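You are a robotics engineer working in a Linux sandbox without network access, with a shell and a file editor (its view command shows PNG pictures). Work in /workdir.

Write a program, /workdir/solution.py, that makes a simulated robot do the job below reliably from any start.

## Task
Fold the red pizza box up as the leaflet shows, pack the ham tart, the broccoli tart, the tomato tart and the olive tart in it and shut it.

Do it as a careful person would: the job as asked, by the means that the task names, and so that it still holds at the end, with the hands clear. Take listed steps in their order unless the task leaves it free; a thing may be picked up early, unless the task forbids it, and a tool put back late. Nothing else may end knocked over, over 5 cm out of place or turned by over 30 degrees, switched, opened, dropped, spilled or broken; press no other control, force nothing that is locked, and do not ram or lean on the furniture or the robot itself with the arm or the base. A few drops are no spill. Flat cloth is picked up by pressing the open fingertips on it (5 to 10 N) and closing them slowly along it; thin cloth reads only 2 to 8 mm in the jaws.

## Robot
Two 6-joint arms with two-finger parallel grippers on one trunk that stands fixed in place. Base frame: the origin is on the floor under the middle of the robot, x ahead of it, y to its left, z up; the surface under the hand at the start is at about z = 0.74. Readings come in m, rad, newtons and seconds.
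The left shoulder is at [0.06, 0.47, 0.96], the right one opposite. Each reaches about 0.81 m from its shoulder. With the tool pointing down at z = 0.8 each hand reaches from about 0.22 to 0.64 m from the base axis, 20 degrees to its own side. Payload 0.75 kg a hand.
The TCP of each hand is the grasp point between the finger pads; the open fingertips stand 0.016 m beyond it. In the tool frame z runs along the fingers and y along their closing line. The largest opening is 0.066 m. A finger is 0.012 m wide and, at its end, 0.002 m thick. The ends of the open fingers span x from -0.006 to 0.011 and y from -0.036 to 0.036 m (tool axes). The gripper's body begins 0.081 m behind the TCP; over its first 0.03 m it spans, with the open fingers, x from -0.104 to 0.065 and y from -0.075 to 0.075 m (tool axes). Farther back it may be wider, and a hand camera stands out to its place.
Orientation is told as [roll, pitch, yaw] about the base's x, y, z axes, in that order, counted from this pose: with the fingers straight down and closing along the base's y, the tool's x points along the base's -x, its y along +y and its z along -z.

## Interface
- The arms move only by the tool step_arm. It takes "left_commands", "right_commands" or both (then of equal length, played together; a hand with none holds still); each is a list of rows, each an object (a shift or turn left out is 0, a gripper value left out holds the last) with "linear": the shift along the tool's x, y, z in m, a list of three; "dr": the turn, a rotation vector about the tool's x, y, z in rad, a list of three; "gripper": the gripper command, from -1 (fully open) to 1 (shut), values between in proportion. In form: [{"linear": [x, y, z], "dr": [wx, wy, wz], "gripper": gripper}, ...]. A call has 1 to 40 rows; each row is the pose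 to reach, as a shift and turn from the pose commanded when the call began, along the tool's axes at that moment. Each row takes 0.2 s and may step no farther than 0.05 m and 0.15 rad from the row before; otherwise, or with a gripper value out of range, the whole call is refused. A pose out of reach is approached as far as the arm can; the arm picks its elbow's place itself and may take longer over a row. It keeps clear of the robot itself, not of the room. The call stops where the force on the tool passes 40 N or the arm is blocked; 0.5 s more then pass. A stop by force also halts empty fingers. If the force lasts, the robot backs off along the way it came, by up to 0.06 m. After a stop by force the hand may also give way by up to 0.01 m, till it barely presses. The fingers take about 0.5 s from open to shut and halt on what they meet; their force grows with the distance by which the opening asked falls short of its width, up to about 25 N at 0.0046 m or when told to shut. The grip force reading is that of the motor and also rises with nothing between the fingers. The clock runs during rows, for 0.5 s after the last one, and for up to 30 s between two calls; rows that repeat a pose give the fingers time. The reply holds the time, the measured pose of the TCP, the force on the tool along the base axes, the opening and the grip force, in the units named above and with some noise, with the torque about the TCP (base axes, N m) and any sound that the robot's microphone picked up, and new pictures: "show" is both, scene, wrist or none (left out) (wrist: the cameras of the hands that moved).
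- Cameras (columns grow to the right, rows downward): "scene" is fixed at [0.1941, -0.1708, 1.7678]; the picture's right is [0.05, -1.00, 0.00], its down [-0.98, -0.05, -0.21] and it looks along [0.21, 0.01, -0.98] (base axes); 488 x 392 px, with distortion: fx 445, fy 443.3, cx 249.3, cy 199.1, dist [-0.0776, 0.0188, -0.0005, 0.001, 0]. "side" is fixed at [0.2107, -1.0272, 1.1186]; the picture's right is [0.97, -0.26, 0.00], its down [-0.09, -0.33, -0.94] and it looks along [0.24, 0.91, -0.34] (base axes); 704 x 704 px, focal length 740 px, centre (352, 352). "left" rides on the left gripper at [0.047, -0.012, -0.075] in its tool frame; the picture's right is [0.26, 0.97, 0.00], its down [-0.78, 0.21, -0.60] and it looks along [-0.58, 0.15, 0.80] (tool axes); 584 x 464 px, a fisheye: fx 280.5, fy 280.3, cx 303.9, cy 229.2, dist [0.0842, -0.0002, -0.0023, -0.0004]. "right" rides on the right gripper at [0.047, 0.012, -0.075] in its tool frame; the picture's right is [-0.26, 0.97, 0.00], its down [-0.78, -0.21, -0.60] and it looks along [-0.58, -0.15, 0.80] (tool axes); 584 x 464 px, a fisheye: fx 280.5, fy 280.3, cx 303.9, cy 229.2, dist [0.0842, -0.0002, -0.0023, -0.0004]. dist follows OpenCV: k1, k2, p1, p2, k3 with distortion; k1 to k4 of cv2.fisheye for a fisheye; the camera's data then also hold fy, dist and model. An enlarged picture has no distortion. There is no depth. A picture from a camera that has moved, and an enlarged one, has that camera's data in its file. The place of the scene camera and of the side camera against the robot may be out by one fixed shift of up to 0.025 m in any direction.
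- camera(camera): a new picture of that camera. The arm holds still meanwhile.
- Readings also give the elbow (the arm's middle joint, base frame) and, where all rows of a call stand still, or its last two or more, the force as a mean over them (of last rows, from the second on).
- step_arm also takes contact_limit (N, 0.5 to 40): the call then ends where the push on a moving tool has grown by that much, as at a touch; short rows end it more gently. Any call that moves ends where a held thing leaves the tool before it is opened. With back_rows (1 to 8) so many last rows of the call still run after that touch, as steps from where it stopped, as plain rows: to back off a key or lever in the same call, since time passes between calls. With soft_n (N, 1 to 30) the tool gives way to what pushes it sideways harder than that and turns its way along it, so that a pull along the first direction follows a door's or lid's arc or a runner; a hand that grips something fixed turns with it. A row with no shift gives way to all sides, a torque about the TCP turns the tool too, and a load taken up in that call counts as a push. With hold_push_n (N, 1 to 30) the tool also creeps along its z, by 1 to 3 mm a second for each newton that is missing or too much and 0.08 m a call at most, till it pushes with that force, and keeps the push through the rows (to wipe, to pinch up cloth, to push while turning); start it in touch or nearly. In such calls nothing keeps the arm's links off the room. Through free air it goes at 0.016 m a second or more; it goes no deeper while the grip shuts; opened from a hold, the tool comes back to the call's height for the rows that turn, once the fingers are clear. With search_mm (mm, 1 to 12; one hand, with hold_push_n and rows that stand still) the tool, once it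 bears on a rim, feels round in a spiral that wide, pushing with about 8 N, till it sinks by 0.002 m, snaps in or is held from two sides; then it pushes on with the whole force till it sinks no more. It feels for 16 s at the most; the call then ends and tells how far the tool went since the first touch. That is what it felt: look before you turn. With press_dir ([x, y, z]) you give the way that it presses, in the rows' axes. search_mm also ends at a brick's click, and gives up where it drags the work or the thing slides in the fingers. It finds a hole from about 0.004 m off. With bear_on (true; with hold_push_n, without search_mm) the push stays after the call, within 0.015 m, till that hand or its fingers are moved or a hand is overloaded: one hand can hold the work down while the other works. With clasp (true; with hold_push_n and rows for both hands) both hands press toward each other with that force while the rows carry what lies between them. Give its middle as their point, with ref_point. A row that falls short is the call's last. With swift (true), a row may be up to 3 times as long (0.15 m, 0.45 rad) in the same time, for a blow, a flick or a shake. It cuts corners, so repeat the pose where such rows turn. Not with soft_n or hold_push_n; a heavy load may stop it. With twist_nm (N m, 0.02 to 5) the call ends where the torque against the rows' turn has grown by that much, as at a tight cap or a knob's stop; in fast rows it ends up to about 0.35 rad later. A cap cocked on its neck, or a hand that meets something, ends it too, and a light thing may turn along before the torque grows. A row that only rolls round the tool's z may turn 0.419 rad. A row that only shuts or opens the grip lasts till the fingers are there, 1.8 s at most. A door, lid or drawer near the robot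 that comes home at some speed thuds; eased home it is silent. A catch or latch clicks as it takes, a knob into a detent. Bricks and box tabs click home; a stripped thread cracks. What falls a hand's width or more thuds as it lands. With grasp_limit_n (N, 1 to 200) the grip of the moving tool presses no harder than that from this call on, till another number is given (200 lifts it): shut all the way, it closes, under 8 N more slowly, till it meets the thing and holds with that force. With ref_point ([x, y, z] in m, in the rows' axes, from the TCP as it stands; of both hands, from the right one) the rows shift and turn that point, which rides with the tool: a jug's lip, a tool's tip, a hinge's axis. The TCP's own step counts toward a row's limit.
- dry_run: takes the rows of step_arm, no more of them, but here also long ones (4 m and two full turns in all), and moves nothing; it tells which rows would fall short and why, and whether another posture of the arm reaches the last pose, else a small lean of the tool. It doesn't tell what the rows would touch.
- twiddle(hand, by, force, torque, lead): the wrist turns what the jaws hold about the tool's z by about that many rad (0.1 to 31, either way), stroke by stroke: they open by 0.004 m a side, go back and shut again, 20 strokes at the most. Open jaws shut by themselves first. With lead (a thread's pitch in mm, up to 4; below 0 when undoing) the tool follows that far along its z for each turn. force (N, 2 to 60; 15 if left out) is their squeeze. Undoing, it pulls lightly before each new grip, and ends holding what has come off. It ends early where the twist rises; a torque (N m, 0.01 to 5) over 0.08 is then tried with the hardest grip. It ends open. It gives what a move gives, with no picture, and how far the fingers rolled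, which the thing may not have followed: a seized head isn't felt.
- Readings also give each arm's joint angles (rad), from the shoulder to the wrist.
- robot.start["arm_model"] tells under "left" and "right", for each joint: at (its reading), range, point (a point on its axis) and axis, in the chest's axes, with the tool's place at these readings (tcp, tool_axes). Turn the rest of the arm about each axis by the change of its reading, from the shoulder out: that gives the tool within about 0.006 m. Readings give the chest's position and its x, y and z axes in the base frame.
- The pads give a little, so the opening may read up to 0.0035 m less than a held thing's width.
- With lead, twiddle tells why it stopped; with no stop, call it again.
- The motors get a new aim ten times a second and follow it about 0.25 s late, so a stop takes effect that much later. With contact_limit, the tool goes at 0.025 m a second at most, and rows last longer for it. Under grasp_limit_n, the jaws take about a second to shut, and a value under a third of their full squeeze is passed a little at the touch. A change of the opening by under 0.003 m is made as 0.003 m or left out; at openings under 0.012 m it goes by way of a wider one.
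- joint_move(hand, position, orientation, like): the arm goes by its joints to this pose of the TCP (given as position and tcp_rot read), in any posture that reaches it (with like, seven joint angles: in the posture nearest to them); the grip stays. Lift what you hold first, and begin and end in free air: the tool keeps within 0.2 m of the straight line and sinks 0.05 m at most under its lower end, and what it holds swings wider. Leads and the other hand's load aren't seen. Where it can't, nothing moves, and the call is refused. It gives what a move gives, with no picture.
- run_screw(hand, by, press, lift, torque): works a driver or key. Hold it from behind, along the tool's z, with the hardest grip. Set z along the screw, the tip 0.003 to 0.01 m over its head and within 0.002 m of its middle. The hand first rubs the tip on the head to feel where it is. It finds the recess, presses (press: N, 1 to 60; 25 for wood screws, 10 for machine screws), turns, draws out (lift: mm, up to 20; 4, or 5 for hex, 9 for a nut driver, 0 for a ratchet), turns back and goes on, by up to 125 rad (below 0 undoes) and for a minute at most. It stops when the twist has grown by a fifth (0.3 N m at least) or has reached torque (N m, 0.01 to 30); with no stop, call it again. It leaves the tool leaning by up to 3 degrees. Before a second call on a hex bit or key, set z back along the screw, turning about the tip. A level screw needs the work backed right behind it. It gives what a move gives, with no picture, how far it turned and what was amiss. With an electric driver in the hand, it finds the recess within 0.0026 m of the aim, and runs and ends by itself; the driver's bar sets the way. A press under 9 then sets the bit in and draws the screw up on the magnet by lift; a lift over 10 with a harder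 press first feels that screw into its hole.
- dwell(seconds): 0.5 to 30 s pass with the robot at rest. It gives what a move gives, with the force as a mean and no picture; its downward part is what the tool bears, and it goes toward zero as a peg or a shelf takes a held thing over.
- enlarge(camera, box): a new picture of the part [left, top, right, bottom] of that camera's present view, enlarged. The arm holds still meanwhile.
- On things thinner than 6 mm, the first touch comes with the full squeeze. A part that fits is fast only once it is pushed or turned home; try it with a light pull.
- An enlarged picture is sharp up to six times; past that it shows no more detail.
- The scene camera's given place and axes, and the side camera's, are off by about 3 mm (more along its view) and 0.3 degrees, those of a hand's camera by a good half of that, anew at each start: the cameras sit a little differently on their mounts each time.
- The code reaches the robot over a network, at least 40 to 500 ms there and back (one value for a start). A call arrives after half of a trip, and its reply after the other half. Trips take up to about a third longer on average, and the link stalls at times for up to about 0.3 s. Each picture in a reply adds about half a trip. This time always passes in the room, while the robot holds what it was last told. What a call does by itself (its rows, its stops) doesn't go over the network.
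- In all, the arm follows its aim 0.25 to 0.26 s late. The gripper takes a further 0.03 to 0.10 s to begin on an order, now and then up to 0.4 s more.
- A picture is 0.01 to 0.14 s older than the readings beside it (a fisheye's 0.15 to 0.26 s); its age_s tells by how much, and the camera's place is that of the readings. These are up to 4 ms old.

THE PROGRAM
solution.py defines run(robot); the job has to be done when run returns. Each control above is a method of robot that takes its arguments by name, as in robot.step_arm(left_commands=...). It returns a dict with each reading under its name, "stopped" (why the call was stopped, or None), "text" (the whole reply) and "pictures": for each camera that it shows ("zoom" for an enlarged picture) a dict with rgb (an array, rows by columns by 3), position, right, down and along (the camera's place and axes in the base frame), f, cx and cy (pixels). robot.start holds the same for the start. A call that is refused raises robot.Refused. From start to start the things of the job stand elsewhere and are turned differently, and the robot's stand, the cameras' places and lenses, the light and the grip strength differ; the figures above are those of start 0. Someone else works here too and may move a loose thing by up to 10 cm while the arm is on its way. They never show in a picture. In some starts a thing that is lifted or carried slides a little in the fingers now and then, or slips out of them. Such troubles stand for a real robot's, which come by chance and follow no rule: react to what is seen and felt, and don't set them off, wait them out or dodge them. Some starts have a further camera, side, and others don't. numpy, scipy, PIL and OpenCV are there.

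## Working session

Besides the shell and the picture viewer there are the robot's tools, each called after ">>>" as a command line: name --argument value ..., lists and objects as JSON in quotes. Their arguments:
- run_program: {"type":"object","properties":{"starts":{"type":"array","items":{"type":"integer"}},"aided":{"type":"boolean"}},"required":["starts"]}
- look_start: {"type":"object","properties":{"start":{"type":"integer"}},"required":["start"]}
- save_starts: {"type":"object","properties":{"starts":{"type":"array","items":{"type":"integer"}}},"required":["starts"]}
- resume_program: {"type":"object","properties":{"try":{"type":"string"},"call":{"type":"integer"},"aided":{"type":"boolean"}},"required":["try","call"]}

Start 0 reads:
time: 0.0
left_position: [0.3314, 0.1256, 0.9929]
left_tcp_rot: [0.01, 0.009, 0.0]
left_contact_force: [0.5, -0.4, -0.1]
left_ft_torque: [0.05, 0.01, -0.01]
left_width: 0.066
left_grip_force: 0.1
left_joint angles: [0.902, 0.291, 0.0, 1.403, 0.0, 1.459, 0.902]
left_elbow: [0.1491, 0.3571, 1.2301]
right_position: [0.3288, -0.1313, 0.9876]
right_tcp_rot: [-0.012, 0.007, 0.0]
right_contact_force: [0.5, -0.4, 0.2]
right_ft_torque: [-0.01, 0.0, -0.04]
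right_width: 0.066
right_grip_force: 0.1
right_joint angles: [0.901, 0.274, 0.0, 1.449, 0.0, 1.433, 0.899]
right_elbow: [0.1458, -0.3611, 1.2333]
chest position: [0.0002, -0.0002, 0.9599]
chest axes: [[1.0, 0.0, 0.0], [0.0, 1.0, 0.0], [0.0, 0.0, 1.0]]
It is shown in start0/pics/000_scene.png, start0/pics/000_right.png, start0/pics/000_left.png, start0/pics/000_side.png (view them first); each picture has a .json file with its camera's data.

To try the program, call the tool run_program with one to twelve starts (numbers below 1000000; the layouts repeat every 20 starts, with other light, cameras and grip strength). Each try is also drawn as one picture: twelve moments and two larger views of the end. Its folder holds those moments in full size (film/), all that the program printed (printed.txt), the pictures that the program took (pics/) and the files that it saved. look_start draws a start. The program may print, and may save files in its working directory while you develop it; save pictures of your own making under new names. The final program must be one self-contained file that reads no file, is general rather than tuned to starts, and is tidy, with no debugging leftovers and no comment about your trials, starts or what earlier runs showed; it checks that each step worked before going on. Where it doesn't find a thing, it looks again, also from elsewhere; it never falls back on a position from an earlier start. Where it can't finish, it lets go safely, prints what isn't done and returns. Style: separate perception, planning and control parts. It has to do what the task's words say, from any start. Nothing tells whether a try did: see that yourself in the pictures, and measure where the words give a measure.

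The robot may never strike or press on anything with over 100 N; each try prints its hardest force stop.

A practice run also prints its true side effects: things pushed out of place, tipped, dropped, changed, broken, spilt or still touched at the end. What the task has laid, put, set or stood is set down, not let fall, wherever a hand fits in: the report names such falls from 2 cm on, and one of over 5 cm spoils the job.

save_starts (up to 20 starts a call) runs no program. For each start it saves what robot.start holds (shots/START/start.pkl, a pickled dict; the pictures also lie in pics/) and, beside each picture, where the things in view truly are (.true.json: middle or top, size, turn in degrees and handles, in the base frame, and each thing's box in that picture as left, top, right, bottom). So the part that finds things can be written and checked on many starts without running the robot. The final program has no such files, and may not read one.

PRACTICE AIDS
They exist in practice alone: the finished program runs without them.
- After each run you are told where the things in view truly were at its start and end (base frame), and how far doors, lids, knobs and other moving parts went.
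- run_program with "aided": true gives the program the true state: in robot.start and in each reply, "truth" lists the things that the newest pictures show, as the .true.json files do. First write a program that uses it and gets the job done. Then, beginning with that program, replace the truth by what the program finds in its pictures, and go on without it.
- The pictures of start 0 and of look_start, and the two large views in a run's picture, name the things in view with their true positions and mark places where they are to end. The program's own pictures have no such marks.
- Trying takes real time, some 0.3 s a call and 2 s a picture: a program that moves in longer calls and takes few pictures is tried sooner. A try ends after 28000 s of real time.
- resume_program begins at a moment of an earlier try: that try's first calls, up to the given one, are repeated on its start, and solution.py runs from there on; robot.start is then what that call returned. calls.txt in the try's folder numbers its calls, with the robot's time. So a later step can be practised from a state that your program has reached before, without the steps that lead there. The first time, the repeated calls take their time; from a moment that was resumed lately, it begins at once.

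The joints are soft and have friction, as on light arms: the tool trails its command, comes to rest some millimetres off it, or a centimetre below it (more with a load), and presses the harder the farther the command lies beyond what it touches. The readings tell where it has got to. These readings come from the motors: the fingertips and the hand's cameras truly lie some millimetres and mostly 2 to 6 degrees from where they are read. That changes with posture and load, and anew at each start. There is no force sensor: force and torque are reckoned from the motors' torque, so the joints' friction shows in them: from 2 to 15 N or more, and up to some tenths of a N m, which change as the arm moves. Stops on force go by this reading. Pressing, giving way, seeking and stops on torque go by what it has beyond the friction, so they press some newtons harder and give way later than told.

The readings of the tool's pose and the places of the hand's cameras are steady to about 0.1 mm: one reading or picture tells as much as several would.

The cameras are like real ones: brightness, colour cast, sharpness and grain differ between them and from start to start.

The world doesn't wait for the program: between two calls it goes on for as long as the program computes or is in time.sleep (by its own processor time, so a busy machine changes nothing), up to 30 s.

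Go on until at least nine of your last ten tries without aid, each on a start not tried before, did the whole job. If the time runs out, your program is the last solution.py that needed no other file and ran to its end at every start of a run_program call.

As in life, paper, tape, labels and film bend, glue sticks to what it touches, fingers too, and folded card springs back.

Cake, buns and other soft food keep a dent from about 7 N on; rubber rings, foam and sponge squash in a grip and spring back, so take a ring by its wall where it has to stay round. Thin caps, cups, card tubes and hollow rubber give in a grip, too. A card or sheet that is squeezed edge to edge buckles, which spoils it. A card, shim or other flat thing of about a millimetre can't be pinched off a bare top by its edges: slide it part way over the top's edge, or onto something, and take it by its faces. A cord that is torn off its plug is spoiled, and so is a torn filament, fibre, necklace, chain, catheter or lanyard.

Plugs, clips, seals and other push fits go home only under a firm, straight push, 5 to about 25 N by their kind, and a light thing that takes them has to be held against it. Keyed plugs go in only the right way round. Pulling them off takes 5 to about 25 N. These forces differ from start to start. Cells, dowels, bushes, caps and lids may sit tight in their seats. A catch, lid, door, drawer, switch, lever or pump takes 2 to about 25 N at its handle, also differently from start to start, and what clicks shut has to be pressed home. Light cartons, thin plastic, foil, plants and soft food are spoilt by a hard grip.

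```bash
cd /workdir && ls -laR . | head -50 && cat start0/pics/*.json && nproc && free -g && python3 -V
```

```text
.:
total 16
drwxr-xr-x  4 agent agent 4096 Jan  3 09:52 .
drwxr-xr-x 22 root  root  4096 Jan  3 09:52 ..
drwxr-xr-x  2 agent agent 4096 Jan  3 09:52 pics
drwxr-xr-x  3 agent agent 4096 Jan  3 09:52 start0

./pics:
total 8
drwxr-xr-x 2 agent agent 4096 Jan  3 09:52 .
drwxr-xr-x 4 agent agent 4096 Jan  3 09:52 ..

./start0:
total 12
drwxr-xr-x 3 agent agent 4096 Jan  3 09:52 .
drwxr-xr-x 4 agent agent 4096 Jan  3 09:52 ..
drwxr-xr-x 2 agent agent 4096 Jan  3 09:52 pics

./start0/pics:
total 1728
drwxr-xr-x 2 agent agent   4096 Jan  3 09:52 .
drwxr-xr-x 3 agent agent   4096 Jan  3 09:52 ..
-rw-r--r-- 1 agent agent    275 Jan  1  1970 000_left.json
-rw-r--r-- 1 agent agent 438688 Jan  1  1970 000_left.png
-rw-r--r-- 1 agent agent    277 Jan  1  1970 000_right.json
-rw-r--r-- 1 agent agent 376085 Jan  1  1970 000_right.png
-rw-r--r-- 1 agent agent    274 Jan  1  1970 000_scene.json
-rw-r--r-- 1 agent agent 304131 Jan  1  1970 000_scene.png
-rw-r--r-- 1 agent agent    196 Jan  1  1970 000_side.json
-rw-r--r-- 1 agent agent 615605 Jan  1  1970 000_side.png
{"position": [0.2855, 0.1117, 1.0681], "right": [-0.2558, 0.9667, 0.0121], "down": [0.7805, 0.1991, 0.5926], "along": [0.5703, 0.161, -0.8054], "f": 280.5, "cx": 303.9, "cy": 229.2, "fy": 280.3, "dist": [0.0842, -0.0002, -0.0023, -0.0004], "model": "fisheye", "age_s": 0.205}{"position": [0.282, -0.1185, 1.0633], "right": [0.255, 0.9668, -0.0134], "down": [0.7803, -0.1977, 0.5933], "along": [0.5711, -0.1617, -0.8048], "f": 280.5, "cx": 303.9, "cy": 229.2, "fy": 280.3, "dist": [0.0842, -0.0002, -0.0023, -0.0004], "model": "fisheye", "age_s": 0.194}{"position": [0.1941, -0.1708, 1.7678], "right": [0.05, -0.9987, 0.0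], "down": [-0.9772, -0.049, -0.2066], "along": [0.2063, 0.0103, -0.9784], "f": 445.0, "cx": 249.3, "cy": 199.1, "fy": 443.3, "dist": [-0.0776, 0.0188, -0.0005, 0.001, 0], "model": "radial", "age_s": 0.119}{"position": [0.2107, -1.0272, 1.1186], "right": [0.9662, -0.2579, 0.0], "down": [-0.088, -0.3296, -0.94], "along": [0.2424, 0.9082, -0.3411], "f": 740.0, "cx": 352.0, "cy": 352.0, "age_s": 0.094}2
               total        used        free      shared  buff/cache   available
Mem:               3           0           3           0           0           3
Swap:              0           0           0
Python 3.13.15
```

View /workdir/start0/pics/000_scene.png

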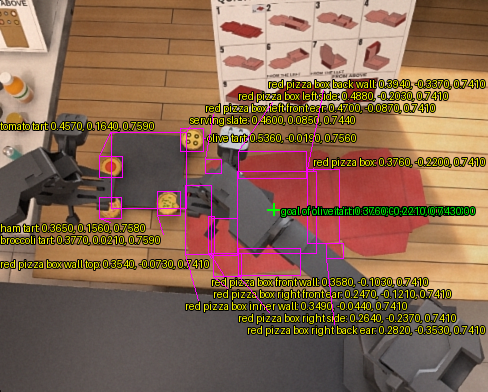

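View /workdir/start0/pics/000_side.png

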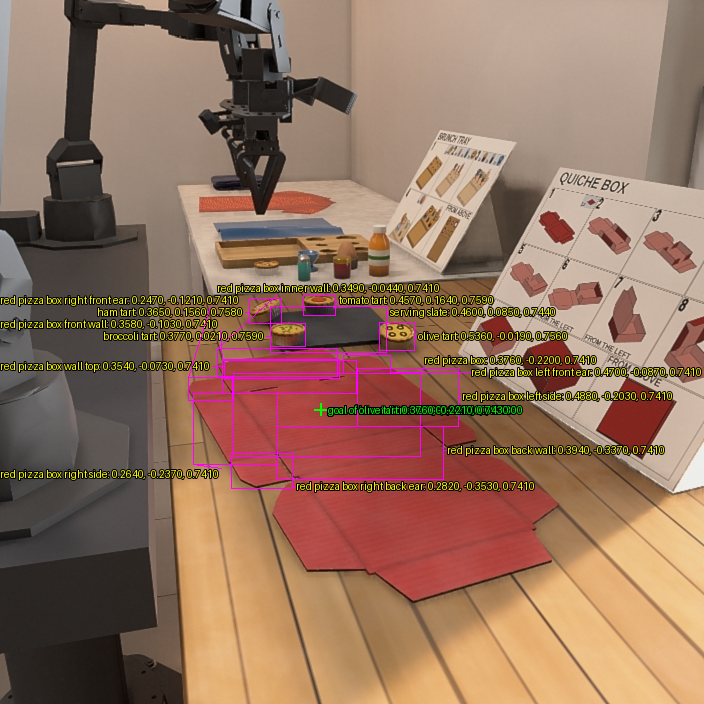

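View /workdir/start0/pics/000_left.png

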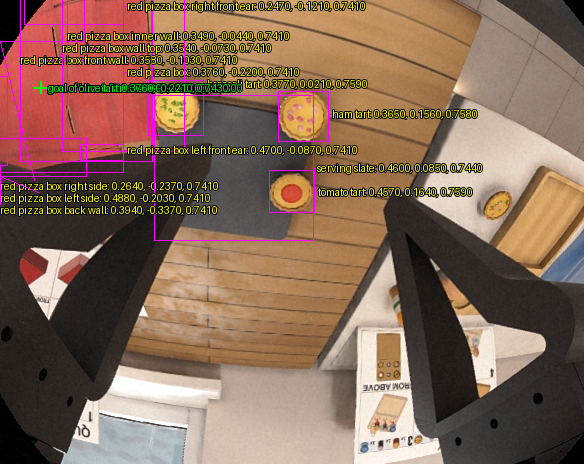

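View /workdir/start0/pics/000_right.png

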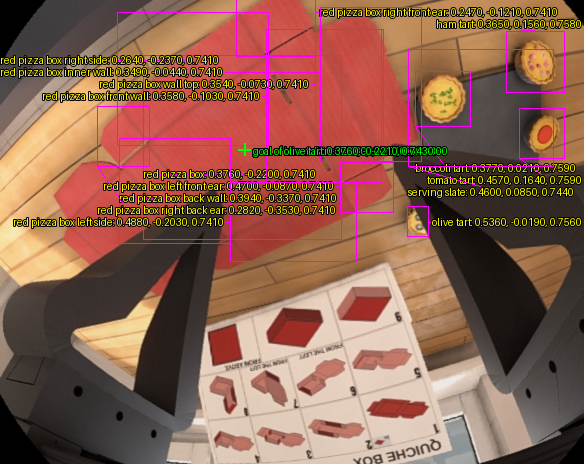

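>>> save_starts --starts '[0,1,2,3,4,5,6,7,8,9,10,11,12,13,14,15,16,17,18,19]'

```text
shots/0: start.pkl, pics/000_scene.true.json, pics/000_right.true.json, pics/000_left.true.json, pics/000_side.true.json
shots/1: start.pkl, pics/000_scene.true.json, pics/000_right.true.json, pics/000_left.true.json, pics/000_side.true.json
shots/2: start.pkl, pics/000_scene.true.json, pics/000_right.true.json, pics/000_left.true.json, pics/000_side.true.json
shots/3: start.pkl, pics/000_scene.true.json, pics/000_right.true.json, pics/000_left.true.json, pics/000_side.true.json
shots/4: start.pkl, pics/000_scene.true.json, pics/000_right.true.json, pics/000_left.true.json, pics/000_side.true.json
shots/5: start.pkl, pics/000_scene.true.json, pics/000_right.true.json, pics/000_left.true.json, pics/000_side.true.json
shots/6: start.pkl, pics/000_scene.true.json, pics/000_right.true.json, pics/000_left.true.json, pics/000_side.true.json
shots/7: start.pkl, pics/000_scene.true.json, pics/000_right.true.json, pics/000_left.true.json, pics/000_side.true.json
shots/8: start.pkl, pics/000_scene.true.json, pics/000_right.true.json, pics/000_left.true.json, pics/000_side.true.json
shots/9: start.pkl, pics/000_scene.true.json, pics/000_right.true.json, pics/000_left.true.json, pics/000_side.true.json
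shots/10: start.pkl, pics/000_scene.true.json, pics/000_right.true.json, pics/000_left.true.json, pics/000_side.true.json
shots/11: start.pkl, pics/000_scene.true.json, pics/000_right.true.json, pics/000_left.true.json, pics/000_side.true.json
shots/12: start.pkl, pics/000_scene.true.json, pics/000_right.true.json, pics/000_left.true.json, pics/000_side.true.json
shots/13: start.pkl, pics/000_scene.true.json, pics/000_right.true.json, pics/000_left.true.json, pics/000_side.true.json
shots/14: start.pkl, pics/000_scene.true.json, pics/000_right.true.json, pics/000_left.true.json, pics/000_side.true.json
shots/15: start.pkl, pics/000_scene.true.json, pics/000_right.true.json, pics/000_left.true.json, pics/000_side.true.json
shots/16: start.pkl, pics/000_scene.true.json, pics/000_right.true.json, pics/000_left.true.json, pics/000_side.true.json
shots/17: start.pkl, pics/000_scene.true.json, pics/000_right.true.json, pics/000_left.true.json, pics/000_side.true.json
shots/18: start.pkl, pics/000_scene.true.json, pics/000_right.true.json, pics/000_left.true.json, pics/000_side.true.json
shots/19: start.pkl, pics/000_scene.true.json, pics/000_right.true.json, pics/000_left.true.json, pics/000_side.true.json
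```

```bash
cd /workdir && ls shots/0 shots/0/pics && cat shots/0/pics/000_scene.true.json && python3 -c "
import pickle
d=pickle.load(open('shots/0/start.pkl','rb'))
for k,v in d.items():
    if k=='pictures':
        for c,p in v.items(): print(c,{a:(b if a!='rgb' else b.shape) for a,b in p.items()})
    else: print(k,':',v)
"; pip list 2>/dev/null
```

```text
shots/0:
pics
start.pkl

shots/0/pics:
000_left.json
000_left.png
000_left.true.json
000_right.json
000_right.png
000_right.true.json
000_scene.json
000_scene.png
000_scene.true.json
000_side.json
000_side.png
000_side.true.json
{"time_s": 0.0, "things": [{"name": "red pizza box", "centre": [0.376, -0.22, 0.741], "size": [0.173, 0.183, 0.003], "yaw": -171.0, "tilt": 0, "foot_top_z": [0.74, 0.743], "box": [237, 171, 316, 253]}, {"name": "ham tart", "centre": [0.365, 0.156, 0.758], "size": [0.054, 0.054, 0.022], "yaw": 80.0, "tilt": 21, "foot_top_z": [0.736, 0.779], "box": [99, 197, 121, 218]}, {"name": "red pizza box inside", "top": [0.376, -0.221, 0.743], "size": [0.146, 0.146], "yaw": -171.0}, {"name": "broccoli tart", "centre": [0.377, 0.021, 0.759], "size": [0.054, 0.054, 0.022], "yaw": 151.0, "tilt": 0, "foot_top_z": [0.748, 0.77], "box": [157, 191, 180, 215]}, {"name": "tomato tart", "centre": [0.457, 0.164, 0.759], "size": [0.054, 0.054, 0.022], "yaw": 106.0, "tilt": 0, "foot_top_z": [0.748, 0.77], "box": [99, 156, 122, 177]}, {"name": "olive tart", "centre": [0.536, -0.019, 0.756], "size": [0.054, 0.054, 0.022], "yaw": -139.0, "tilt": 14, "foot_top_z": [0.736, 0.775], "box": [180, 128, 203, 151]}, {"name": "red pizza box front wall", "centre": [0.358, -0.103, 0.741], "moves": "turns", "axis": [0.99, 0.15, 0.0], "pivot": [0.362, -0.129, 0.741], "now": -0.0, "shut_open": [90.0, 0.0], "box": [211, 218, 237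, 255]}, {"name": "red pizza box wall top", "centre": [0.354, -0.073, 0.741], "moves": "turns", "axis": [0.99, 0.15, 0.0], "pivot": [0.354, -0.077, 0.741], "now": -0.0, "shut_open": [90.0, 0.0], "box": [208, 216, 214, 253]}, {"name": "red pizza box right front ear", "centre": [0.247, -0.121, 0.741], "handles": [[0.248, -0.097, 0.741]], "moves": "turns", "axis": [0.99, 0.15, 0.0], "pivot": [0.25, -0.15, 0.741], "now": -0.0, "shut_open": [90.0, 0.0], "box": [213, 253, 241, 276]}, {"name": "red pizza box inner wall", "centre": [0.349, -0.044, 0.741], "handles": [[0.347, -0.026, 0.741]], "moves": "turns", "axis": [0.99, 0.15, 0.0], "pivot": [0.353, -0.07, 0.741], "now": -0.0, "shut_open": [90.0, 0.0], "box": [185, 185, 211, 254]}, {"name": "red pizza box right side", "centre": [0.264, -0.237, 0.741], "moves": "turns", "axis": [-0.15, 0.99, 0.0], "pivot": [0.291, -0.233, 0.741], "now": 0.0, "shut_open": [90.0, 0.0], "box": [238, 248, 300, 275]}, {"name": "serving slate", "centre": [0.46, 0.085, 0.744], "size": [0.18, 0.18, 0.008], "yaw": -90.0, "tilt": 0, "foot_top_z": [0.74, 0.748], "box": [111, 132, 186, 208]}, {"name": "red pizza box left front ear", "centre": [0.47, -0.087, 0.741], "handles": [[0.456, -0.066, 0.741]], "moves": "turns", "axis": [0.99, 0.15, 0.0], "pivot": [0.475, -0.115, 0.741], "now": -0.0, "shut_open": [90.0, 0.0], "box": [205, 159, 221, 173]}, {"name": "red pizza box left side", "centre": [0.488, -0.203, 0.741], "moves": "turns", "axis": [0.15, -0.99, 0.0], "pivot": [0.462, -0.207, 0.741], "now": 0.0, "shut_open": [90.0, 0.0], "box": [238, 151, 306, 178]}, {"name": "red pizza box back wall", "centre": [0.394, -0.337, 0.741], "moves": "turns", "axis": [-0.99, -0.15, 0.0], "pivot": [0.39, -0.31, 0.741], "now": -0.0, "shut_open": [90.0, 0.0], "box": [307,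 169, 339, 243]}, {"name": "red pizza box right back ear", "centre": [0.282, -0.353, 0.741], "handles": [[0.29, -0.375, 0.741]], "moves": "turns", "axis": [-0.99, -0.15, 0.0], "pivot": [0.277, -0.324, 0.741], "now": 0.0, "shut_open": [90.0, 0.0], "box": [326, 243, 343, 258]}]}stopped : None
text : time: 0.0
left_position: [0.3314, 0.1256, 0.9929]
left_tcp_rot: [0.01, 0.009, 0.0]
left_contact_force: [0.5, -0.4, -0.1]
left_ft_torque: [0.05, 0.01, -0.01]
left_width: 0.066
left_grip_force: 0.1
left_joint angles: [0.902, 0.291, 0.0, 1.403, 0.0, 1.459, 0.902]
left_elbow: [0.1491, 0.3571, 1.2301]
right_position: [0.3288, -0.1313, 0.9876]
right_tcp_rot: [-0.012, 0.007, 0.0]
right_contact_force: [0.5, -0.4, 0.2]
right_ft_torque: [-0.01, 0.0, -0.04]
right_width: 0.066
right_grip_force: 0.1
right_joint angles: [0.901, 0.274, 0.0, 1.449, 0.0, 1.433, 0.899]
right_elbow: [0.1458, -0.3611, 1.2333]
chest position: [0.0002, -0.0002, 0.9599]
chest axes: [[1.0, 0.0, 0.0], [0.0, 1.0, 0.0], [0.0, 0.0, 1.0]]
time : 0.0
left_position : [0.3314, 0.1256, 0.9929]
left_tcp_rot : [0.01, 0.009, 0.0]
left_contact_force : [0.5, -0.4, -0.1]
left_ft_torque : [0.05, 0.01, -0.01]
left_width : 0.066
left_grip_force : 0.1
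left_joint angles : [0.902, 0.291, 0.0, 1.403, 0.0, 1.459, 0.902]
left_elbow : [0.1491, 0.3571, 1.2301]
right_position : [0.3288, -0.1313, 0.9876]
right_tcp_rot : [-0.012, 0.007, 0.0]
right_contact_force : [0.5, -0.4, 0.2]
right_ft_torque : [-0.01, 0.0, -0.04]
right_width : 0.066
right_grip_force : 0.1
right_joint angles : [0.901, 0.274, 0.0, 1.449, 0.0, 1.433, 0.899]
right_elbow : [0.1458, -0.3611, 1.2333]
chest position : [0.0002, -0.0002, 0.9599]
chest axes : [[1.0, 0.0, 0.0], [0.0, 1.0, 0.0], [0.0, 0.0, 1.0]]
scene {'position': array([ 0.1941, -0.1708,  1.7678]), 'right': array([ 0.05  , -0.9987,  0.    ]), 'down': array([-0.9772, -0.049 , -0.2066]), 'along': array([ 0.2063,  0.0103, -0.9784]), 'f': 445.0, 'cx': 249.3, 'cy': 199.1, 'fy': 443.3, 'dist': array([-0.0776,  0.0188, -0.0005,  0.001 ,  0.    ]), 'model': 'radial', 'age_s': 0.119, 'rgb': (392, 488, 3)}
right {'position': array([ 0.282 , -0.1185,  1.0633]), 'right': array([ 0.255 ,  0.9668, -0.0134]), 'down': array([ 0.7803, -0.1977,  0.5933]), 'along': array([ 0.5711, -0.1617, -0.8048]), 'f': 280.5, 'cx': 303.9, 'cy': 229.2, 'fy': 280.3, 'dist': array([ 0.0842, -0.0002, -0.0023, -0.0004]), 'model': 'fisheye', 'age_s': 0.194, 'rgb': (464, 584, 3)}
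left {'position': array([0.2855, 0.1117, 1.0681]), 'right': array([-0.2558,  0.9667,  0.0121]), 'down': array([0.7805, 0.1991, 0.5926]), 'along': array([ 0.5703,  0.161 , -0.8054]), 'f': 280.5, 'cx': 303.9, 'cy': 229.2, 'fy': 280.3, 'dist': array([ 0.0842, -0.0002, -0.0023, -0.0004]), 'model': 'fisheye', 'age_s': 0.205, 'rgb': (464, 584, 3)}
side {'position': array([ 0.2107, -1.0272,  1.1186]), 'right': array([ 0.9662, -0.2579,  0.    ]), 'down': array([-0.088 , -0.3296, -0.94  ]), 'along': array([ 0.2424,  0.9082, -0.3411]), 'f': 740.0, 'cx': 352.0, 'cy': 352.0, 'age_s': 0.094, 'rgb': (704, 704, 3)}
arm_model : {'left': {'at': [0.90321, 0.29217, 0.0, 1.40342, 0.00087, 1.45979, 0.90216], 'range': [[-3.05433, 3.05433], [-1.81514, 1.22173], [0.0, 0.0], [0.03491, 3.10669], [-3.05433, 3.05433], [-1.8326, 2.19911], [-3.05433, 3.05433]], 'point': [[0.06, 0.47, -0.048], [0.06, 0.47, 0.0], [0.06, 0.47, 0.0], [0.1488, 0.3574, 0.2701], [0.2717, 0.2015, 0.2453], [0.3331, 0.1236, 0.2328], [0.3321, 0.1247, 0.1281]], 'axis': [[0.0, 0.0, -1.0], [0.7853, 0.6191, 0.0], [0.0, 0.0, 0.0], [0.7853, 0.6191, 0.0], [-0.6143, 0.7792, 0.1244], [0.7852, 0.6192, -0.0008], [0.0091, -0.0102, 0.9999]], 'slides': [False, False, False, False, False, False, False], 'tcp': [0.3313, 0.1256, 0.0331], 'tool_axes': [[-1.0, 0.0001, 0.0083], [0.0002, 0.9999, 0.0102], [-0.0083, 0.0102, -0.9999]]}, 'right': {'at': [0.90042, 0.27419, 0.0, 1.44827, -0.0007, 1.43326, 0.89884], 'range': [[-3.05433, 3.05433], [-1.81514, 1.22173], [0.0, 0.0], [0.03491, 3.10669], [-3.05433, 3.05433], [-1.8326, 2.19911], [-3.05433, 3.05433]], 'point': [[0.06, -0.47, -0.0481], [0.06, -0.47, 0.0], [0.06, -0.47, 0.0], [0.1461, -0.3614, 0.2727], [0.2689, -0.2065, 0.2424], [0.3303, -0.129, 0.2273], [0.3294, -0.1302, 0.1226]], 'axis': [[0.0, 0.0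, 1.0], [-0.7836, 0.6212, 0.0], [0.0, 0.0, 0.0], [-0.7836, 0.6212, 0.0], [0.6141, 0.7746, -0.1512], [-0.7837, 0.6212, -0.0006], [-0.0084, -0.0115, -0.9999]], 'slides': [False, False, False, False, False, False, False], 'tcp': [0.3287, -0.1313, 0.0276], 'tool_axes': [[-1.0, -0.0008, 0.0076], [-0.0009, 0.9999, -0.0115], [-0.0076, -0.0115, -0.9999]]}}
```

```bash
cd /workdir && python3 -c "
import json,glob,pickle
import numpy as np
for s in range(20):
    T={}
    for c in ['scene','side','left','right']:
        try:
            for t in json.load(open(f'shots/{s}/pics/000_{c}.true.json'))['things']: T[t['name']]=t
        except Exception as e: print(e)
    d=pickle.load(open(f'shots/{s}/start.pkl','rb'))
    print('==',s,d['left_position'],d['right_position'],d['chest position'], list(d['pictures']), d['pictures']['scene']['position'])
    for n,t in T.items():
        if 'size' in t: print('   ',n,t.get('centre',t.get('top')),t['size'],t['yaw'],t.get('tilt'),t.get('foot_top_z'))
"; python3 -c "
import numpy,scipy,cv2,PIL; print(numpy.__version__,scipy.__version__,cv2.__version__,PIL.__version__)
import importlib
for m in ['matplotlib','sklearn','torch','mujoco','numba','skimage']:
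    try: importlib.import_module(m); print(m,'ok')
    except Exception as e: print(m,'no')
"; which gcc g++ cc
```

```text
== 0 [0.3314, 0.1256, 0.9929] [0.3288, -0.1313, 0.9876] [0.0002, -0.0002, 0.9599] ['scene', 'right', 'left', 'side'] [ 0.1941 -0.1708  1.7678]
    red pizza box [0.376, -0.22, 0.741] [0.173, 0.183, 0.003] -171.0 0 [0.74, 0.743]
    ham tart [0.365, 0.156, 0.758] [0.054, 0.054, 0.022] 80.0 21 [0.736, 0.779]
    red pizza box inside [0.376, -0.221, 0.743] [0.146, 0.146] -171.0 None None
    broccoli tart [0.377, 0.021, 0.759] [0.054, 0.054, 0.022] 151.0 0 [0.748, 0.77]
    tomato tart [0.457, 0.164, 0.759] [0.054, 0.054, 0.022] 106.0 0 [0.748, 0.77]
    olive tart [0.536, -0.019, 0.756] [0.054, 0.054, 0.022] -139.0 14 [0.736, 0.775]
    serving slate [0.46, 0.085, 0.744] [0.18, 0.18, 0.008] -90.0 0 [0.74, 0.748]
== 1 [0.3386, 0.1036, 1.0195] [0.3521, -0.2258, 1.0252] [-0.0, 0.0001, 0.96] ['scene', 'right', 'left', 'side'] [-0.0358 -0.4512  2.1407]
    red pizza box [0.369, -0.335, 0.741] [0.173, 0.183, 0.003] -160.0 0 [0.74, 0.743]
    ham tart [0.324, 0.122, 0.759] [0.054, 0.054, 0.022] -82.0 0 [0.748, 0.77]
    red pizza box inside [0.37, -0.336, 0.743] [0.146, 0.146] -160.0 None None
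    broccoli tart [0.331, -0.017, 0.759] [0.054, 0.054, 0.022] -22.0 0 [0.748, 0.77]
    tomato tart [0.492, 0.113, 0.758] [0.054, 0.054, 0.022] -86.0 22 [0.736, 0.78]
    olive tart [0.435, -0.012, 0.759] [0.054, 0.054, 0.022] -110.0 0 [0.748, 0.77]
    serving slate [0.392, 0.053, 0.744] [0.18, 0.18, 0.008] -95.0 0 [0.74, 0.748]
    small salt pot [0.43, 0.36, 0.766] [0.026, 0.026, 0.052] 90.0 0 [0.74, 0.792]
== 2 [0.2765, 0.0874, 1.0542] [0.4168, -0.2607, 0.9929] [0.0001, 0.0, 0.96] ['scene', 'right', 'left', 'side'] [-0.0237 -0.404   2.1106]
    red pizza box [0.435, -0.351, 0.741] [0.173, 0.183, 0.003] -164.0 0 [0.74, 0.743]
    ham tart [0.444, 0.117, 0.759] [0.054, 0.054, 0.022] -30.0 0 [0.748, 0.77]
    red pizza box inside [0.435, -0.352, 0.743] [0.146, 0.146] -164.0 None None
    broccoli tart [0.409, -0.041, 0.756] [0.054, 0.054, 0.022] -158.0 16 [0.736, 0.776]
    tomato tart [0.59, 0.084, 0.759] [0.054, 0.054, 0.022] 90.0 0 [0.748, 0.77]
    olive tart [0.509, 0.005, 0.759] [0.054, 0.054, 0.022] -153.0 0 [0.748, 0.77]
== 3 [0.3281, 0.1333, 1.0424] [0.3315, -0.125, 0.9933] [0.0001, 0.0, 0.96] ['scene', 'right', 'left', 'side'] [ 0.4119 -0.1911  1.8004]
    red pizza box [0.409, -0.199, 0.741] [0.173, 0.183, 0.003] 141.0 0 [0.74, 0.743]
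    ham tart [0.411, 0.237, 0.759] [0.054, 0.054, 0.022] 84.0 0 [0.748, 0.77]
    red pizza box inside [0.408, -0.201, 0.743] [0.146, 0.146] 141.0 None None
    broccoli tart [0.388, 0.155, 0.759] [0.054, 0.054, 0.022] -6.0 0 [0.748, 0.77]
    tomato tart [0.499, 0.227, 0.759] [0.054, 0.054, 0.022] -136.0 0 [0.748, 0.77]
    olive tart [0.457, 0.129, 0.759] [0.054, 0.054, 0.022] -88.0 0 [0.748, 0.77]
    serving slate [0.45, 0.188, 0.744] [0.18, 0.18, 0.008] -96.0 0 [0.74, 0.748]
== 4 [0.3222, 0.1481, 1.0347] [0.331, -0.126, 1.0307] [0.0, 0.0001, 0.9602] ['scene', 'right', 'left', 'side'] [ 0.4415 -0.2656  1.8137]
    red pizza box [0.332, -0.212, 0.741] [0.173, 0.183, 0.003] 154.0 0 [0.74, 0.743]
    ham tart [0.381, 0.224, 0.759] [0.054, 0.054, 0.022] 7.0 0 [0.748, 0.77]
    red pizza box inside [0.331, -0.214, 0.743] [0.146, 0.146] 154.0 None None
    broccoli tart [0.323, 0.121, 0.757] [0.054, 0.054, 0.022] -37.0 16 [0.736, 0.778]
    tomato tart [0.471, 0.185, 0.759] [0.054, 0.054, 0.022] -134.0 0 [0.748, 0.77]
    olive tart [0.442, 0.063, 0.759] [0.054, 0.054, 0.022] -133.0 0 [0.748, 0.77]
    serving slate [0.425, 0.144, 0.744] [0.18, 0.18, 0.008] -94.0 0 [0.74, 0.748]
== 5 [0.3428, 0.0887, 0.997] [0.4323, -0.2297, 0.9814] [0.0, -0.0, 0.9601] ['scene', 'right', 'left', 'side'] [ 0.2278 -0.4602  1.7638]
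    red pizza box [0.37, -0.272, 0.741] [0.173, 0.183, 0.003] 172.0 0 [0.74, 0.743]
    ham tart [0.397, 0.124, 0.759] [0.054, 0.054, 0.022] 90.0 0 [0.748, 0.77]
    red pizza box inside [0.37, -0.273, 0.743] [0.146, 0.146] 172.0 None None
    broccoli tart [0.397, 0.036, 0.759] [0.054, 0.054, 0.022] 160.0 0 [0.748, 0.77]
    tomato tart [0.537, 0.181, 0.756] [0.054, 0.054, 0.022] -107.0 15 [0.737, 0.775]
    olive tart [0.485, 0.036, 0.759] [0.054, 0.054, 0.022] -60.0 0 [0.748, 0.77]
    serving slate [0.441, 0.08, 0.744] [0.18, 0.18, 0.008] -90.0 0 [0.74, 0.748]
== 6 [0.3225, 0.1465, 1.0643] [0.3201, -0.1506, 1.0212] [0.0001, -0.0001, 0.96] ['scene', 'right', 'left', 'side'] [ 0.4586 -0.2146  2.1392]
    red pizza box [0.377, -0.198, 0.741] [0.173, 0.183, 0.003] 161.0 0 [0.74, 0.743]
    ham tart [0.485, 0.225, 0.757] [0.054, 0.054, 0.022] 81.0 19 [0.738, 0.777]
    red pizza box inside [0.377, -0.199, 0.743] [0.146, 0.146] 161.0 None None
    broccoli tart [0.414, 0.097, 0.759] [0.054, 0.054, 0.022] 148.0 0 [0.748, 0.77]
    tomato tart [0.545, 0.157, 0.759] [0.054, 0.054, 0.022] -108.0 0 [0.748, 0.77]
    olive tart [0.5, 0.079, 0.759] [0.054, 0.054, 0.022] -72.0 0 [0.748, 0.77]
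    serving slate [0.466, 0.131, 0.744] [0.18, 0.18, 0.008] -102.0 0 [0.74, 0.748]
== 7 [0.3853, 0.1625, 0.9827] [0.2823, -0.0674, 1.0704] [-0.0001, -0.0001, 0.96] ['scene', 'right', 'left', 'side'] [ 0.0117 -0.0956  1.8006]
    red pizza box [0.333, -0.194, 0.741] [0.173, 0.183, 0.003] -161.0 0 [0.74, 0.743]
    ham tart [0.333, 0.275, 0.756] [0.054, 0.054, 0.022] -79.0 15 [0.737, 0.776]
    red pizza box inside [0.334, -0.196, 0.743] [0.146, 0.146] -161.0 None None
    broccoli tart [0.313, 0.161, 0.756] [0.054, 0.054, 0.022] 135.0 16 [0.736, 0.777]
    tomato tart [0.473, 0.232, 0.759] [0.054, 0.054, 0.022] -140.0 0 [0.748, 0.77]
    olive tart [0.482, 0.107, 0.759] [0.054, 0.054, 0.022] 163.0 0 [0.748, 0.77]
    serving slate [0.422, 0.196, 0.744] [0.18, 0.18, 0.008] -100.0 0 [0.74, 0.748]
    small salt pot [0.43, 0.51, 0.766] [0.026, 0.026, 0.052] 90.0 0 [0.74, 0.792]
== 8 [0.3507, 0.0493, 1.0331] [0.3693, -0.3353, 0.9692] [-0.0, -0.0001, 0.9601] ['scene', 'right', 'left', 'side'] [ 0.1495 -0.3167  1.8041]
    red pizza box [0.369, -0.369, 0.741] [0.173, 0.183, 0.003] -169.0 0 [0.74, 0.743]
    ham tart [0.44, 0.04, 0.759] [0.054, 0.054, 0.022] -80.0 0 [0.748, 0.77]
    red pizza box inside [0.369, -0.371, 0.743] [0.146, 0.146] -169.0 None None
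    broccoli tart [0.357, 0.069, 0.756] [0.054, 0.054, 0.022] -11.0 15 [0.737, 0.775]
    tomato tart [0.525, 0.048, 0.759] [0.054, 0.054, 0.022] 177.0 0 [0.748, 0.77]
    olive tart [0.539, -0.119, 0.756] [0.054, 0.054, 0.022] -84.0 14 [0.738, 0.773]
== 9 [0.3539, 0.0139, 1.0237] [0.4364, -0.3281, 1.0253] [0.0, -0.0001, 0.96] ['scene', 'right', 'left', 'side'] [-0.0665 -0.1944  2.0689]
    red pizza box [0.339, -0.308, 0.741] [0.173, 0.183, 0.003] 175.0 0 [0.74, 0.743]
    ham tart [0.313, 0.109, 0.757] [0.054, 0.054, 0.022] 82.0 17 [0.738, 0.776]
    red pizza box inside [0.339, -0.31, 0.743] [0.146, 0.146] 175.0 None None
    broccoli tart [0.365, 0.007, 0.759] [0.054, 0.054, 0.022] 158.0 0 [0.748, 0.77]
    tomato tart [0.402, 0.107, 0.759] [0.054, 0.054, 0.022] 16.0 0 [0.748, 0.77]
    olive tart [0.51, -0.047, 0.756] [0.054, 0.054, 0.022] 122.0 15 [0.736, 0.776]
    serving slate [0.41, 0.049, 0.744] [0.18, 0.18, 0.008] -92.0 0 [0.74, 0.748]
    box leaflet [0.678, -0.338, 0.873] [0.42, 0.193, 0.265] -91.0 0 [0.74, 1.005]
== 10 [0.3732, 0.1891, 1.0115] [0.3367, -0.1092, 1.036] [-0.0, -0.0002, 0.9598] ['scene', 'right', 'left', 'side'] [ 0.146  -0.2077  1.804 ]
    red pizza box [0.332, -0.176, 0.741] [0.173, 0.183, 0.003] -155.0 0 [0.74, 0.743]
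    ham tart [0.314, 0.185, 0.757] [0.054, 0.054, 0.022] -21.0 19 [0.736, 0.779]
    red pizza box inside [0.333, -0.178, 0.743] [0.146, 0.146] -155.0 None None
    broccoli tart [0.367, 0.058, 0.759] [0.054, 0.054, 0.022] 55.0 0 [0.748, 0.77]
    tomato tart [0.439, 0.223, 0.759] [0.054, 0.054, 0.022] -65.0 0 [0.748, 0.77]
    olive tart [0.484, 0.068, 0.759] [0.054, 0.054, 0.022] 179.0 0 [0.748, 0.77]
    serving slate [0.41, 0.135, 0.744] [0.18, 0.18, 0.008] -90.0 0 [0.74, 0.748]
== 11 [0.3753, 0.184, 0.9838] [0.3403, -0.0965, 0.9814] [0.0, 0.0, 0.9599] ['scene', 'right', 'left', 'side'] [ 0.0653 -0.1871  2.0917]
    red pizza box [0.447, -0.181, 0.741] [0.173, 0.183, 0.003] 158.0 0 [0.74, 0.743]
    ham tart [0.406, 0.245, 0.759] [0.054, 0.054, 0.022] -76.0 0 [0.748, 0.77]
    red pizza box inside [0.446, -0.183, 0.743] [0.146, 0.146] 158.0 None None
    broccoli tart [0.423, 0.16, 0.759] [0.054, 0.054, 0.022] 168.0 0 [0.748, 0.77]
    tomato tart [0.542, 0.201, 0.759] [0.054, 0.054, 0.022] -85.0 0 [0.748, 0.77]
    olive tart [0.542, 0.089, 0.759] [0.054, 0.054, 0.022] -22.0 0 [0.748, 0.77]
    serving slate [0.476, 0.16, 0.744] [0.18, 0.18, 0.008] -98.0 0 [0.74, 0.748]
== 12 [0.2848, 0.0531, 1.0519] [0.4377, -0.2623, 0.995] [-0.0, -0.0001, 0.96] ['scene', 'right', 'left', 'side'] [ 0.0252 -0.3446  1.757 ]
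    red pizza box [0.407, -0.288, 0.741] [0.173, 0.183, 0.003] 167.0 0 [0.74, 0.743]
    ham tart [0.339, 0.176, 0.759] [0.054, 0.054, 0.022] -39.0 0 [0.748, 0.77]
    red pizza box inside [0.407, -0.29, 0.743] [0.146, 0.146] 167.0 None None
    broccoli tart [0.335, 0.057, 0.759] [0.054, 0.054, 0.022] -66.0 0 [0.748, 0.77]
    tomato tart [0.455, 0.13, 0.759] [0.054, 0.054, 0.022] -133.0 0 [0.748, 0.77]
    olive tart [0.451, 0.043, 0.759] [0.054, 0.054, 0.022] -63.0 0 [0.748, 0.77]
    box leaflet [0.673, -0.252, 0.873] [0.42, 0.193, 0.265] -90.0 0 [0.74, 1.005]
== 13 [0.3289, 0.1314, 0.9903] [0.3677, -0.1998, 1.0221] [-0.0002, -0.0001, 0.9601] ['scene', 'right', 'left', 'side'] [ 0.3884 -0.4891  2.2168]
    red pizza box [0.372, -0.349, 0.741] [0.173, 0.183, 0.003] -162.0 0 [0.74, 0.743]
    ham tart [0.396, 0.18, 0.759] [0.054, 0.054, 0.022] -138.0 0 [0.748, 0.77]
    red pizza box inside [0.372, -0.35, 0.743] [0.146, 0.146] -162.0 None None
    broccoli tart [0.322, 0.083, 0.758] [0.054, 0.054, 0.022] 23.0 22 [0.734, 0.783]
    tomato tart [0.507, 0.16, 0.759] [0.054, 0.054, 0.022] -53.0 0 [0.748, 0.77]
    olive tart [0.491, 0.022, 0.759] [0.054, 0.054, 0.022] 83.0 0 [0.748, 0.77]
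    serving slate [0.43, 0.11, 0.744] [0.18, 0.18, 0.008] -109.0 0 [0.74, 0.748]
    box leaflet [0.673, -0.238, 0.873] [0.42, 0.193, 0.265] -95.0 0 [0.74, 1.005]
    small salt pot [0.43, 0.41, 0.766] [0.026, 0.026, 0.052] 90.0 0 [0.74, 0.792]
== 14 [0.2673, 0.114, 1.0651] [0.2754, -0.0904, 1.0617] [-0.0002, 0.0, 0.96] ['scene', 'right', 'left', 'side'] [ 0.1508 -0.239   1.7692]
    red pizza box [0.416, -0.19, 0.741] [0.173, 0.183, 0.003] 141.0 0 [0.74, 0.743]
    ham tart [0.414, 0.287, 0.759] [0.054, 0.054, 0.022] 120.0 0 [0.748, 0.77]
    red pizza box inside [0.415, -0.192, 0.743] [0.146, 0.146] 141.0 None None
    broccoli tart [0.377, 0.121, 0.759] [0.054, 0.054, 0.022] -17.0 0 [0.748, 0.77]
    tomato tart [0.537, 0.225, 0.759] [0.054, 0.054, 0.022] 13.0 0 [0.748, 0.77]
    olive tart [0.521, 0.096, 0.758] [0.054, 0.054, 0.022] 141.0 20 [0.734, 0.781]
    serving slate [0.458, 0.199, 0.744] [0.18, 0.18, 0.008] -97.0 0 [0.74, 0.748]
== 15 [0.3625, 0.2091, 1.0345] [0.3776, -0.1796, 1.008] [-0.0002, -0.0001, 0.96] ['scene', 'right', 'left', 'side'] [-0.0216 -0.3518  2.123 ]
    red pizza box [0.367, -0.242, 0.741] [0.173, 0.183, 0.003] -168.0 0 [0.74, 0.743]
    ham tart [0.343, 0.24, 0.758] [0.054, 0.054, 0.022] -11.0 22 [0.738, 0.779]
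    red pizza box inside [0.367, -0.243, 0.743] [0.146, 0.146] -168.0 None None
    broccoli tart [0.346, 0.074, 0.759] [0.054, 0.054, 0.022] 71.0 0 [0.748, 0.77]
    tomato tart [0.462, 0.191, 0.759] [0.054, 0.054, 0.022] 85.0 0 [0.748, 0.77]
    olive tart [0.439, 0.084, 0.759] [0.054, 0.054, 0.022] -69.0 0 [0.748, 0.77]
    serving slate [0.402, 0.135, 0.744] [0.18, 0.18, 0.008] -99.0 0 [0.74, 0.748]
== 16 [0.3531, 0.6849, 1.0111] [0.4145, -0.2551, 0.9954] [0.0, 0.0001, 0.96] ['scene', 'right', 'left', 'side'] [-0.0226  0.3946  2.2394]
    red pizza box [0.419, -0.224, 0.741] [0.173, 0.183, 0.003] 166.0 0 [0.74, 0.743]
    ham tart [0.411, 0.108, 0.759] [0.054, 0.054, 0.022] 107.0 0 [0.748, 0.77]
    red pizza box inside [0.418, -0.226, 0.743] [0.146, 0.146] 166.0 None None
    broccoli tart [0.418, 0.011, 0.759] [0.054, 0.054, 0.022] -1.0 0 [0.748, 0.77]
    tomato tart [0.576, 0.159, 0.757] [0.054, 0.054, 0.022] -110.0 19 [0.735, 0.78]
    olive tart [0.576, 0.024, 0.758] [0.054, 0.054, 0.022] -46.0 20 [0.734, 0.781]
== 17 [0.3581, 0.2173, 1.0672] [0.2805, -0.0711, 1.0317] [0.0001, 0.0, 0.9601] ['scene', 'right', 'left', 'side'] [ 0.1968 -0.317   1.7381]
    red pizza box [0.443, -0.2, 0.741] [0.173, 0.183, 0.003] 166.0 0 [0.74, 0.743]
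    ham tart [0.422, 0.193, 0.757] [0.054, 0.054, 0.022] 169.0 19 [0.737, 0.778]
    red pizza box inside [0.443, -0.201, 0.743] [0.146, 0.146] 166.0 None None
    broccoli tart [0.558, 0.105, 0.759] [0.054, 0.054, 0.022] -23.0 0 [0.748, 0.77]
    tomato tart [0.513, 0.207, 0.759] [0.054, 0.054, 0.022] -38.0 0 [0.748, 0.77]
    olive tart [0.613, 0.194, 0.758] [0.054, 0.054, 0.022] 38.0 22 [0.734, 0.782]
    serving slate [0.515, 0.129, 0.744] [0.18, 0.18, 0.008] -93.0 0 [0.74, 0.748]
== 18 [0.3626, 0.2094, 1.0578] [0.3279, -0.1334, 1.0155] [0.0001, 0.0, 0.9601] ['scene', 'right', 'left', 'side'] [ 0.4443 -0.0905  1.8169]
    red pizza box [0.406, -0.196, 0.741] [0.173, 0.183, 0.003] 178.0 0 [0.74, 0.743]
    ham tart [0.364, 0.28, 0.758] [0.054, 0.054, 0.022] -86.0 22 [0.738, 0.779]
    red pizza box inside [0.405, -0.198, 0.743] [0.146, 0.146] 178.0 None None
    broccoli tart [0.376, 0.154, 0.759] [0.054, 0.054, 0.022] 13.0 0 [0.748, 0.77]
    tomato tart [0.502, 0.262, 0.759] [0.054, 0.054, 0.022] 40.0 0 [0.748, 0.77]
    olive tart [0.542, 0.165, 0.759] [0.054, 0.054, 0.022] 97.0 0 [0.748, 0.77]
    serving slate [0.451, 0.196, 0.744] [0.18, 0.18, 0.008] -83.0 0 [0.74, 0.748]
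== 19 [0.3367, 0.1112, 1.0375] [0.3719, -0.1912, 0.9908] [-0.0, 0.0, 0.96] ['scene', 'right', 'left', 'side'] [ 0.0233 -0.5108  2.0473]
    red pizza box [0.394, -0.258, 0.741] [0.173, 0.183, 0.003] 147.0 0 [0.74, 0.743]
    ham tart [0.353, 0.146, 0.759] [0.054, 0.054, 0.022] -163.0 0 [0.748, 0.77]
    red pizza box inside [0.393, -0.26, 0.743] [0.146, 0.146] 147.0 None None
    broccoli tart [0.398, 0.038, 0.759] [0.054, 0.054, 0.022] -125.0 0 [0.748, 0.77]
    tomato tart [0.505, 0.153, 0.756] [0.054, 0.054, 0.022] 105.0 16 [0.737, 0.776]
    olive tart [0.509, 0.027, 0.757] [0.054, 0.054, 0.022] 167.0 18 [0.736, 0.778]
    serving slate [0.408, 0.078, 0.744] [0.18, 0.18, 0.008] -87.0 0 [0.74, 0.748]
2.3.5 1.16.1 4.12.0 12.3.0
matplotlib no
sklearn no
torch no
mujoco ok
numba no
skimage nowhich: no gcc in (/usr/local/sbin:/usr/local/bin:/usr/sbin:/usr/bin:/sbin:/bin)
which: no g++ in (/usr/local/sbin:/usr/local/bin:/usr/sbin:/usr/bin:/sbin:/bin)
which: no cc in (/usr/local/sbin:/usr/local/bin:/usr/sbin:/usr/bin:/sbin:/bin)
```

```bash
cd /workdir && mkdir -p tmp && python3 -c "
import pickle,numpy as np
from PIL import Image,ImageDraw
ims=[]
for s in range(20):
    d=pickle.load(open(f'shots/{s}/start.pkl','rb'))
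    im=Image.fromarray(d['pictures']['scene']['rgb']); ImageDraw.Draw(im).text((5,5),str(s),fill=(255,255,0)); ims.append(im)
for k in range(2):
    W=Image.new('RGB',(488*4,392*3))
    for i,im in enumerate(ims[k*10:k*10+10]): W.paste(im,((i%4)*488,(i//4)*392))
    W.save(f'tmp/scenes{k}.png')
"
```

```text
(no output)
```

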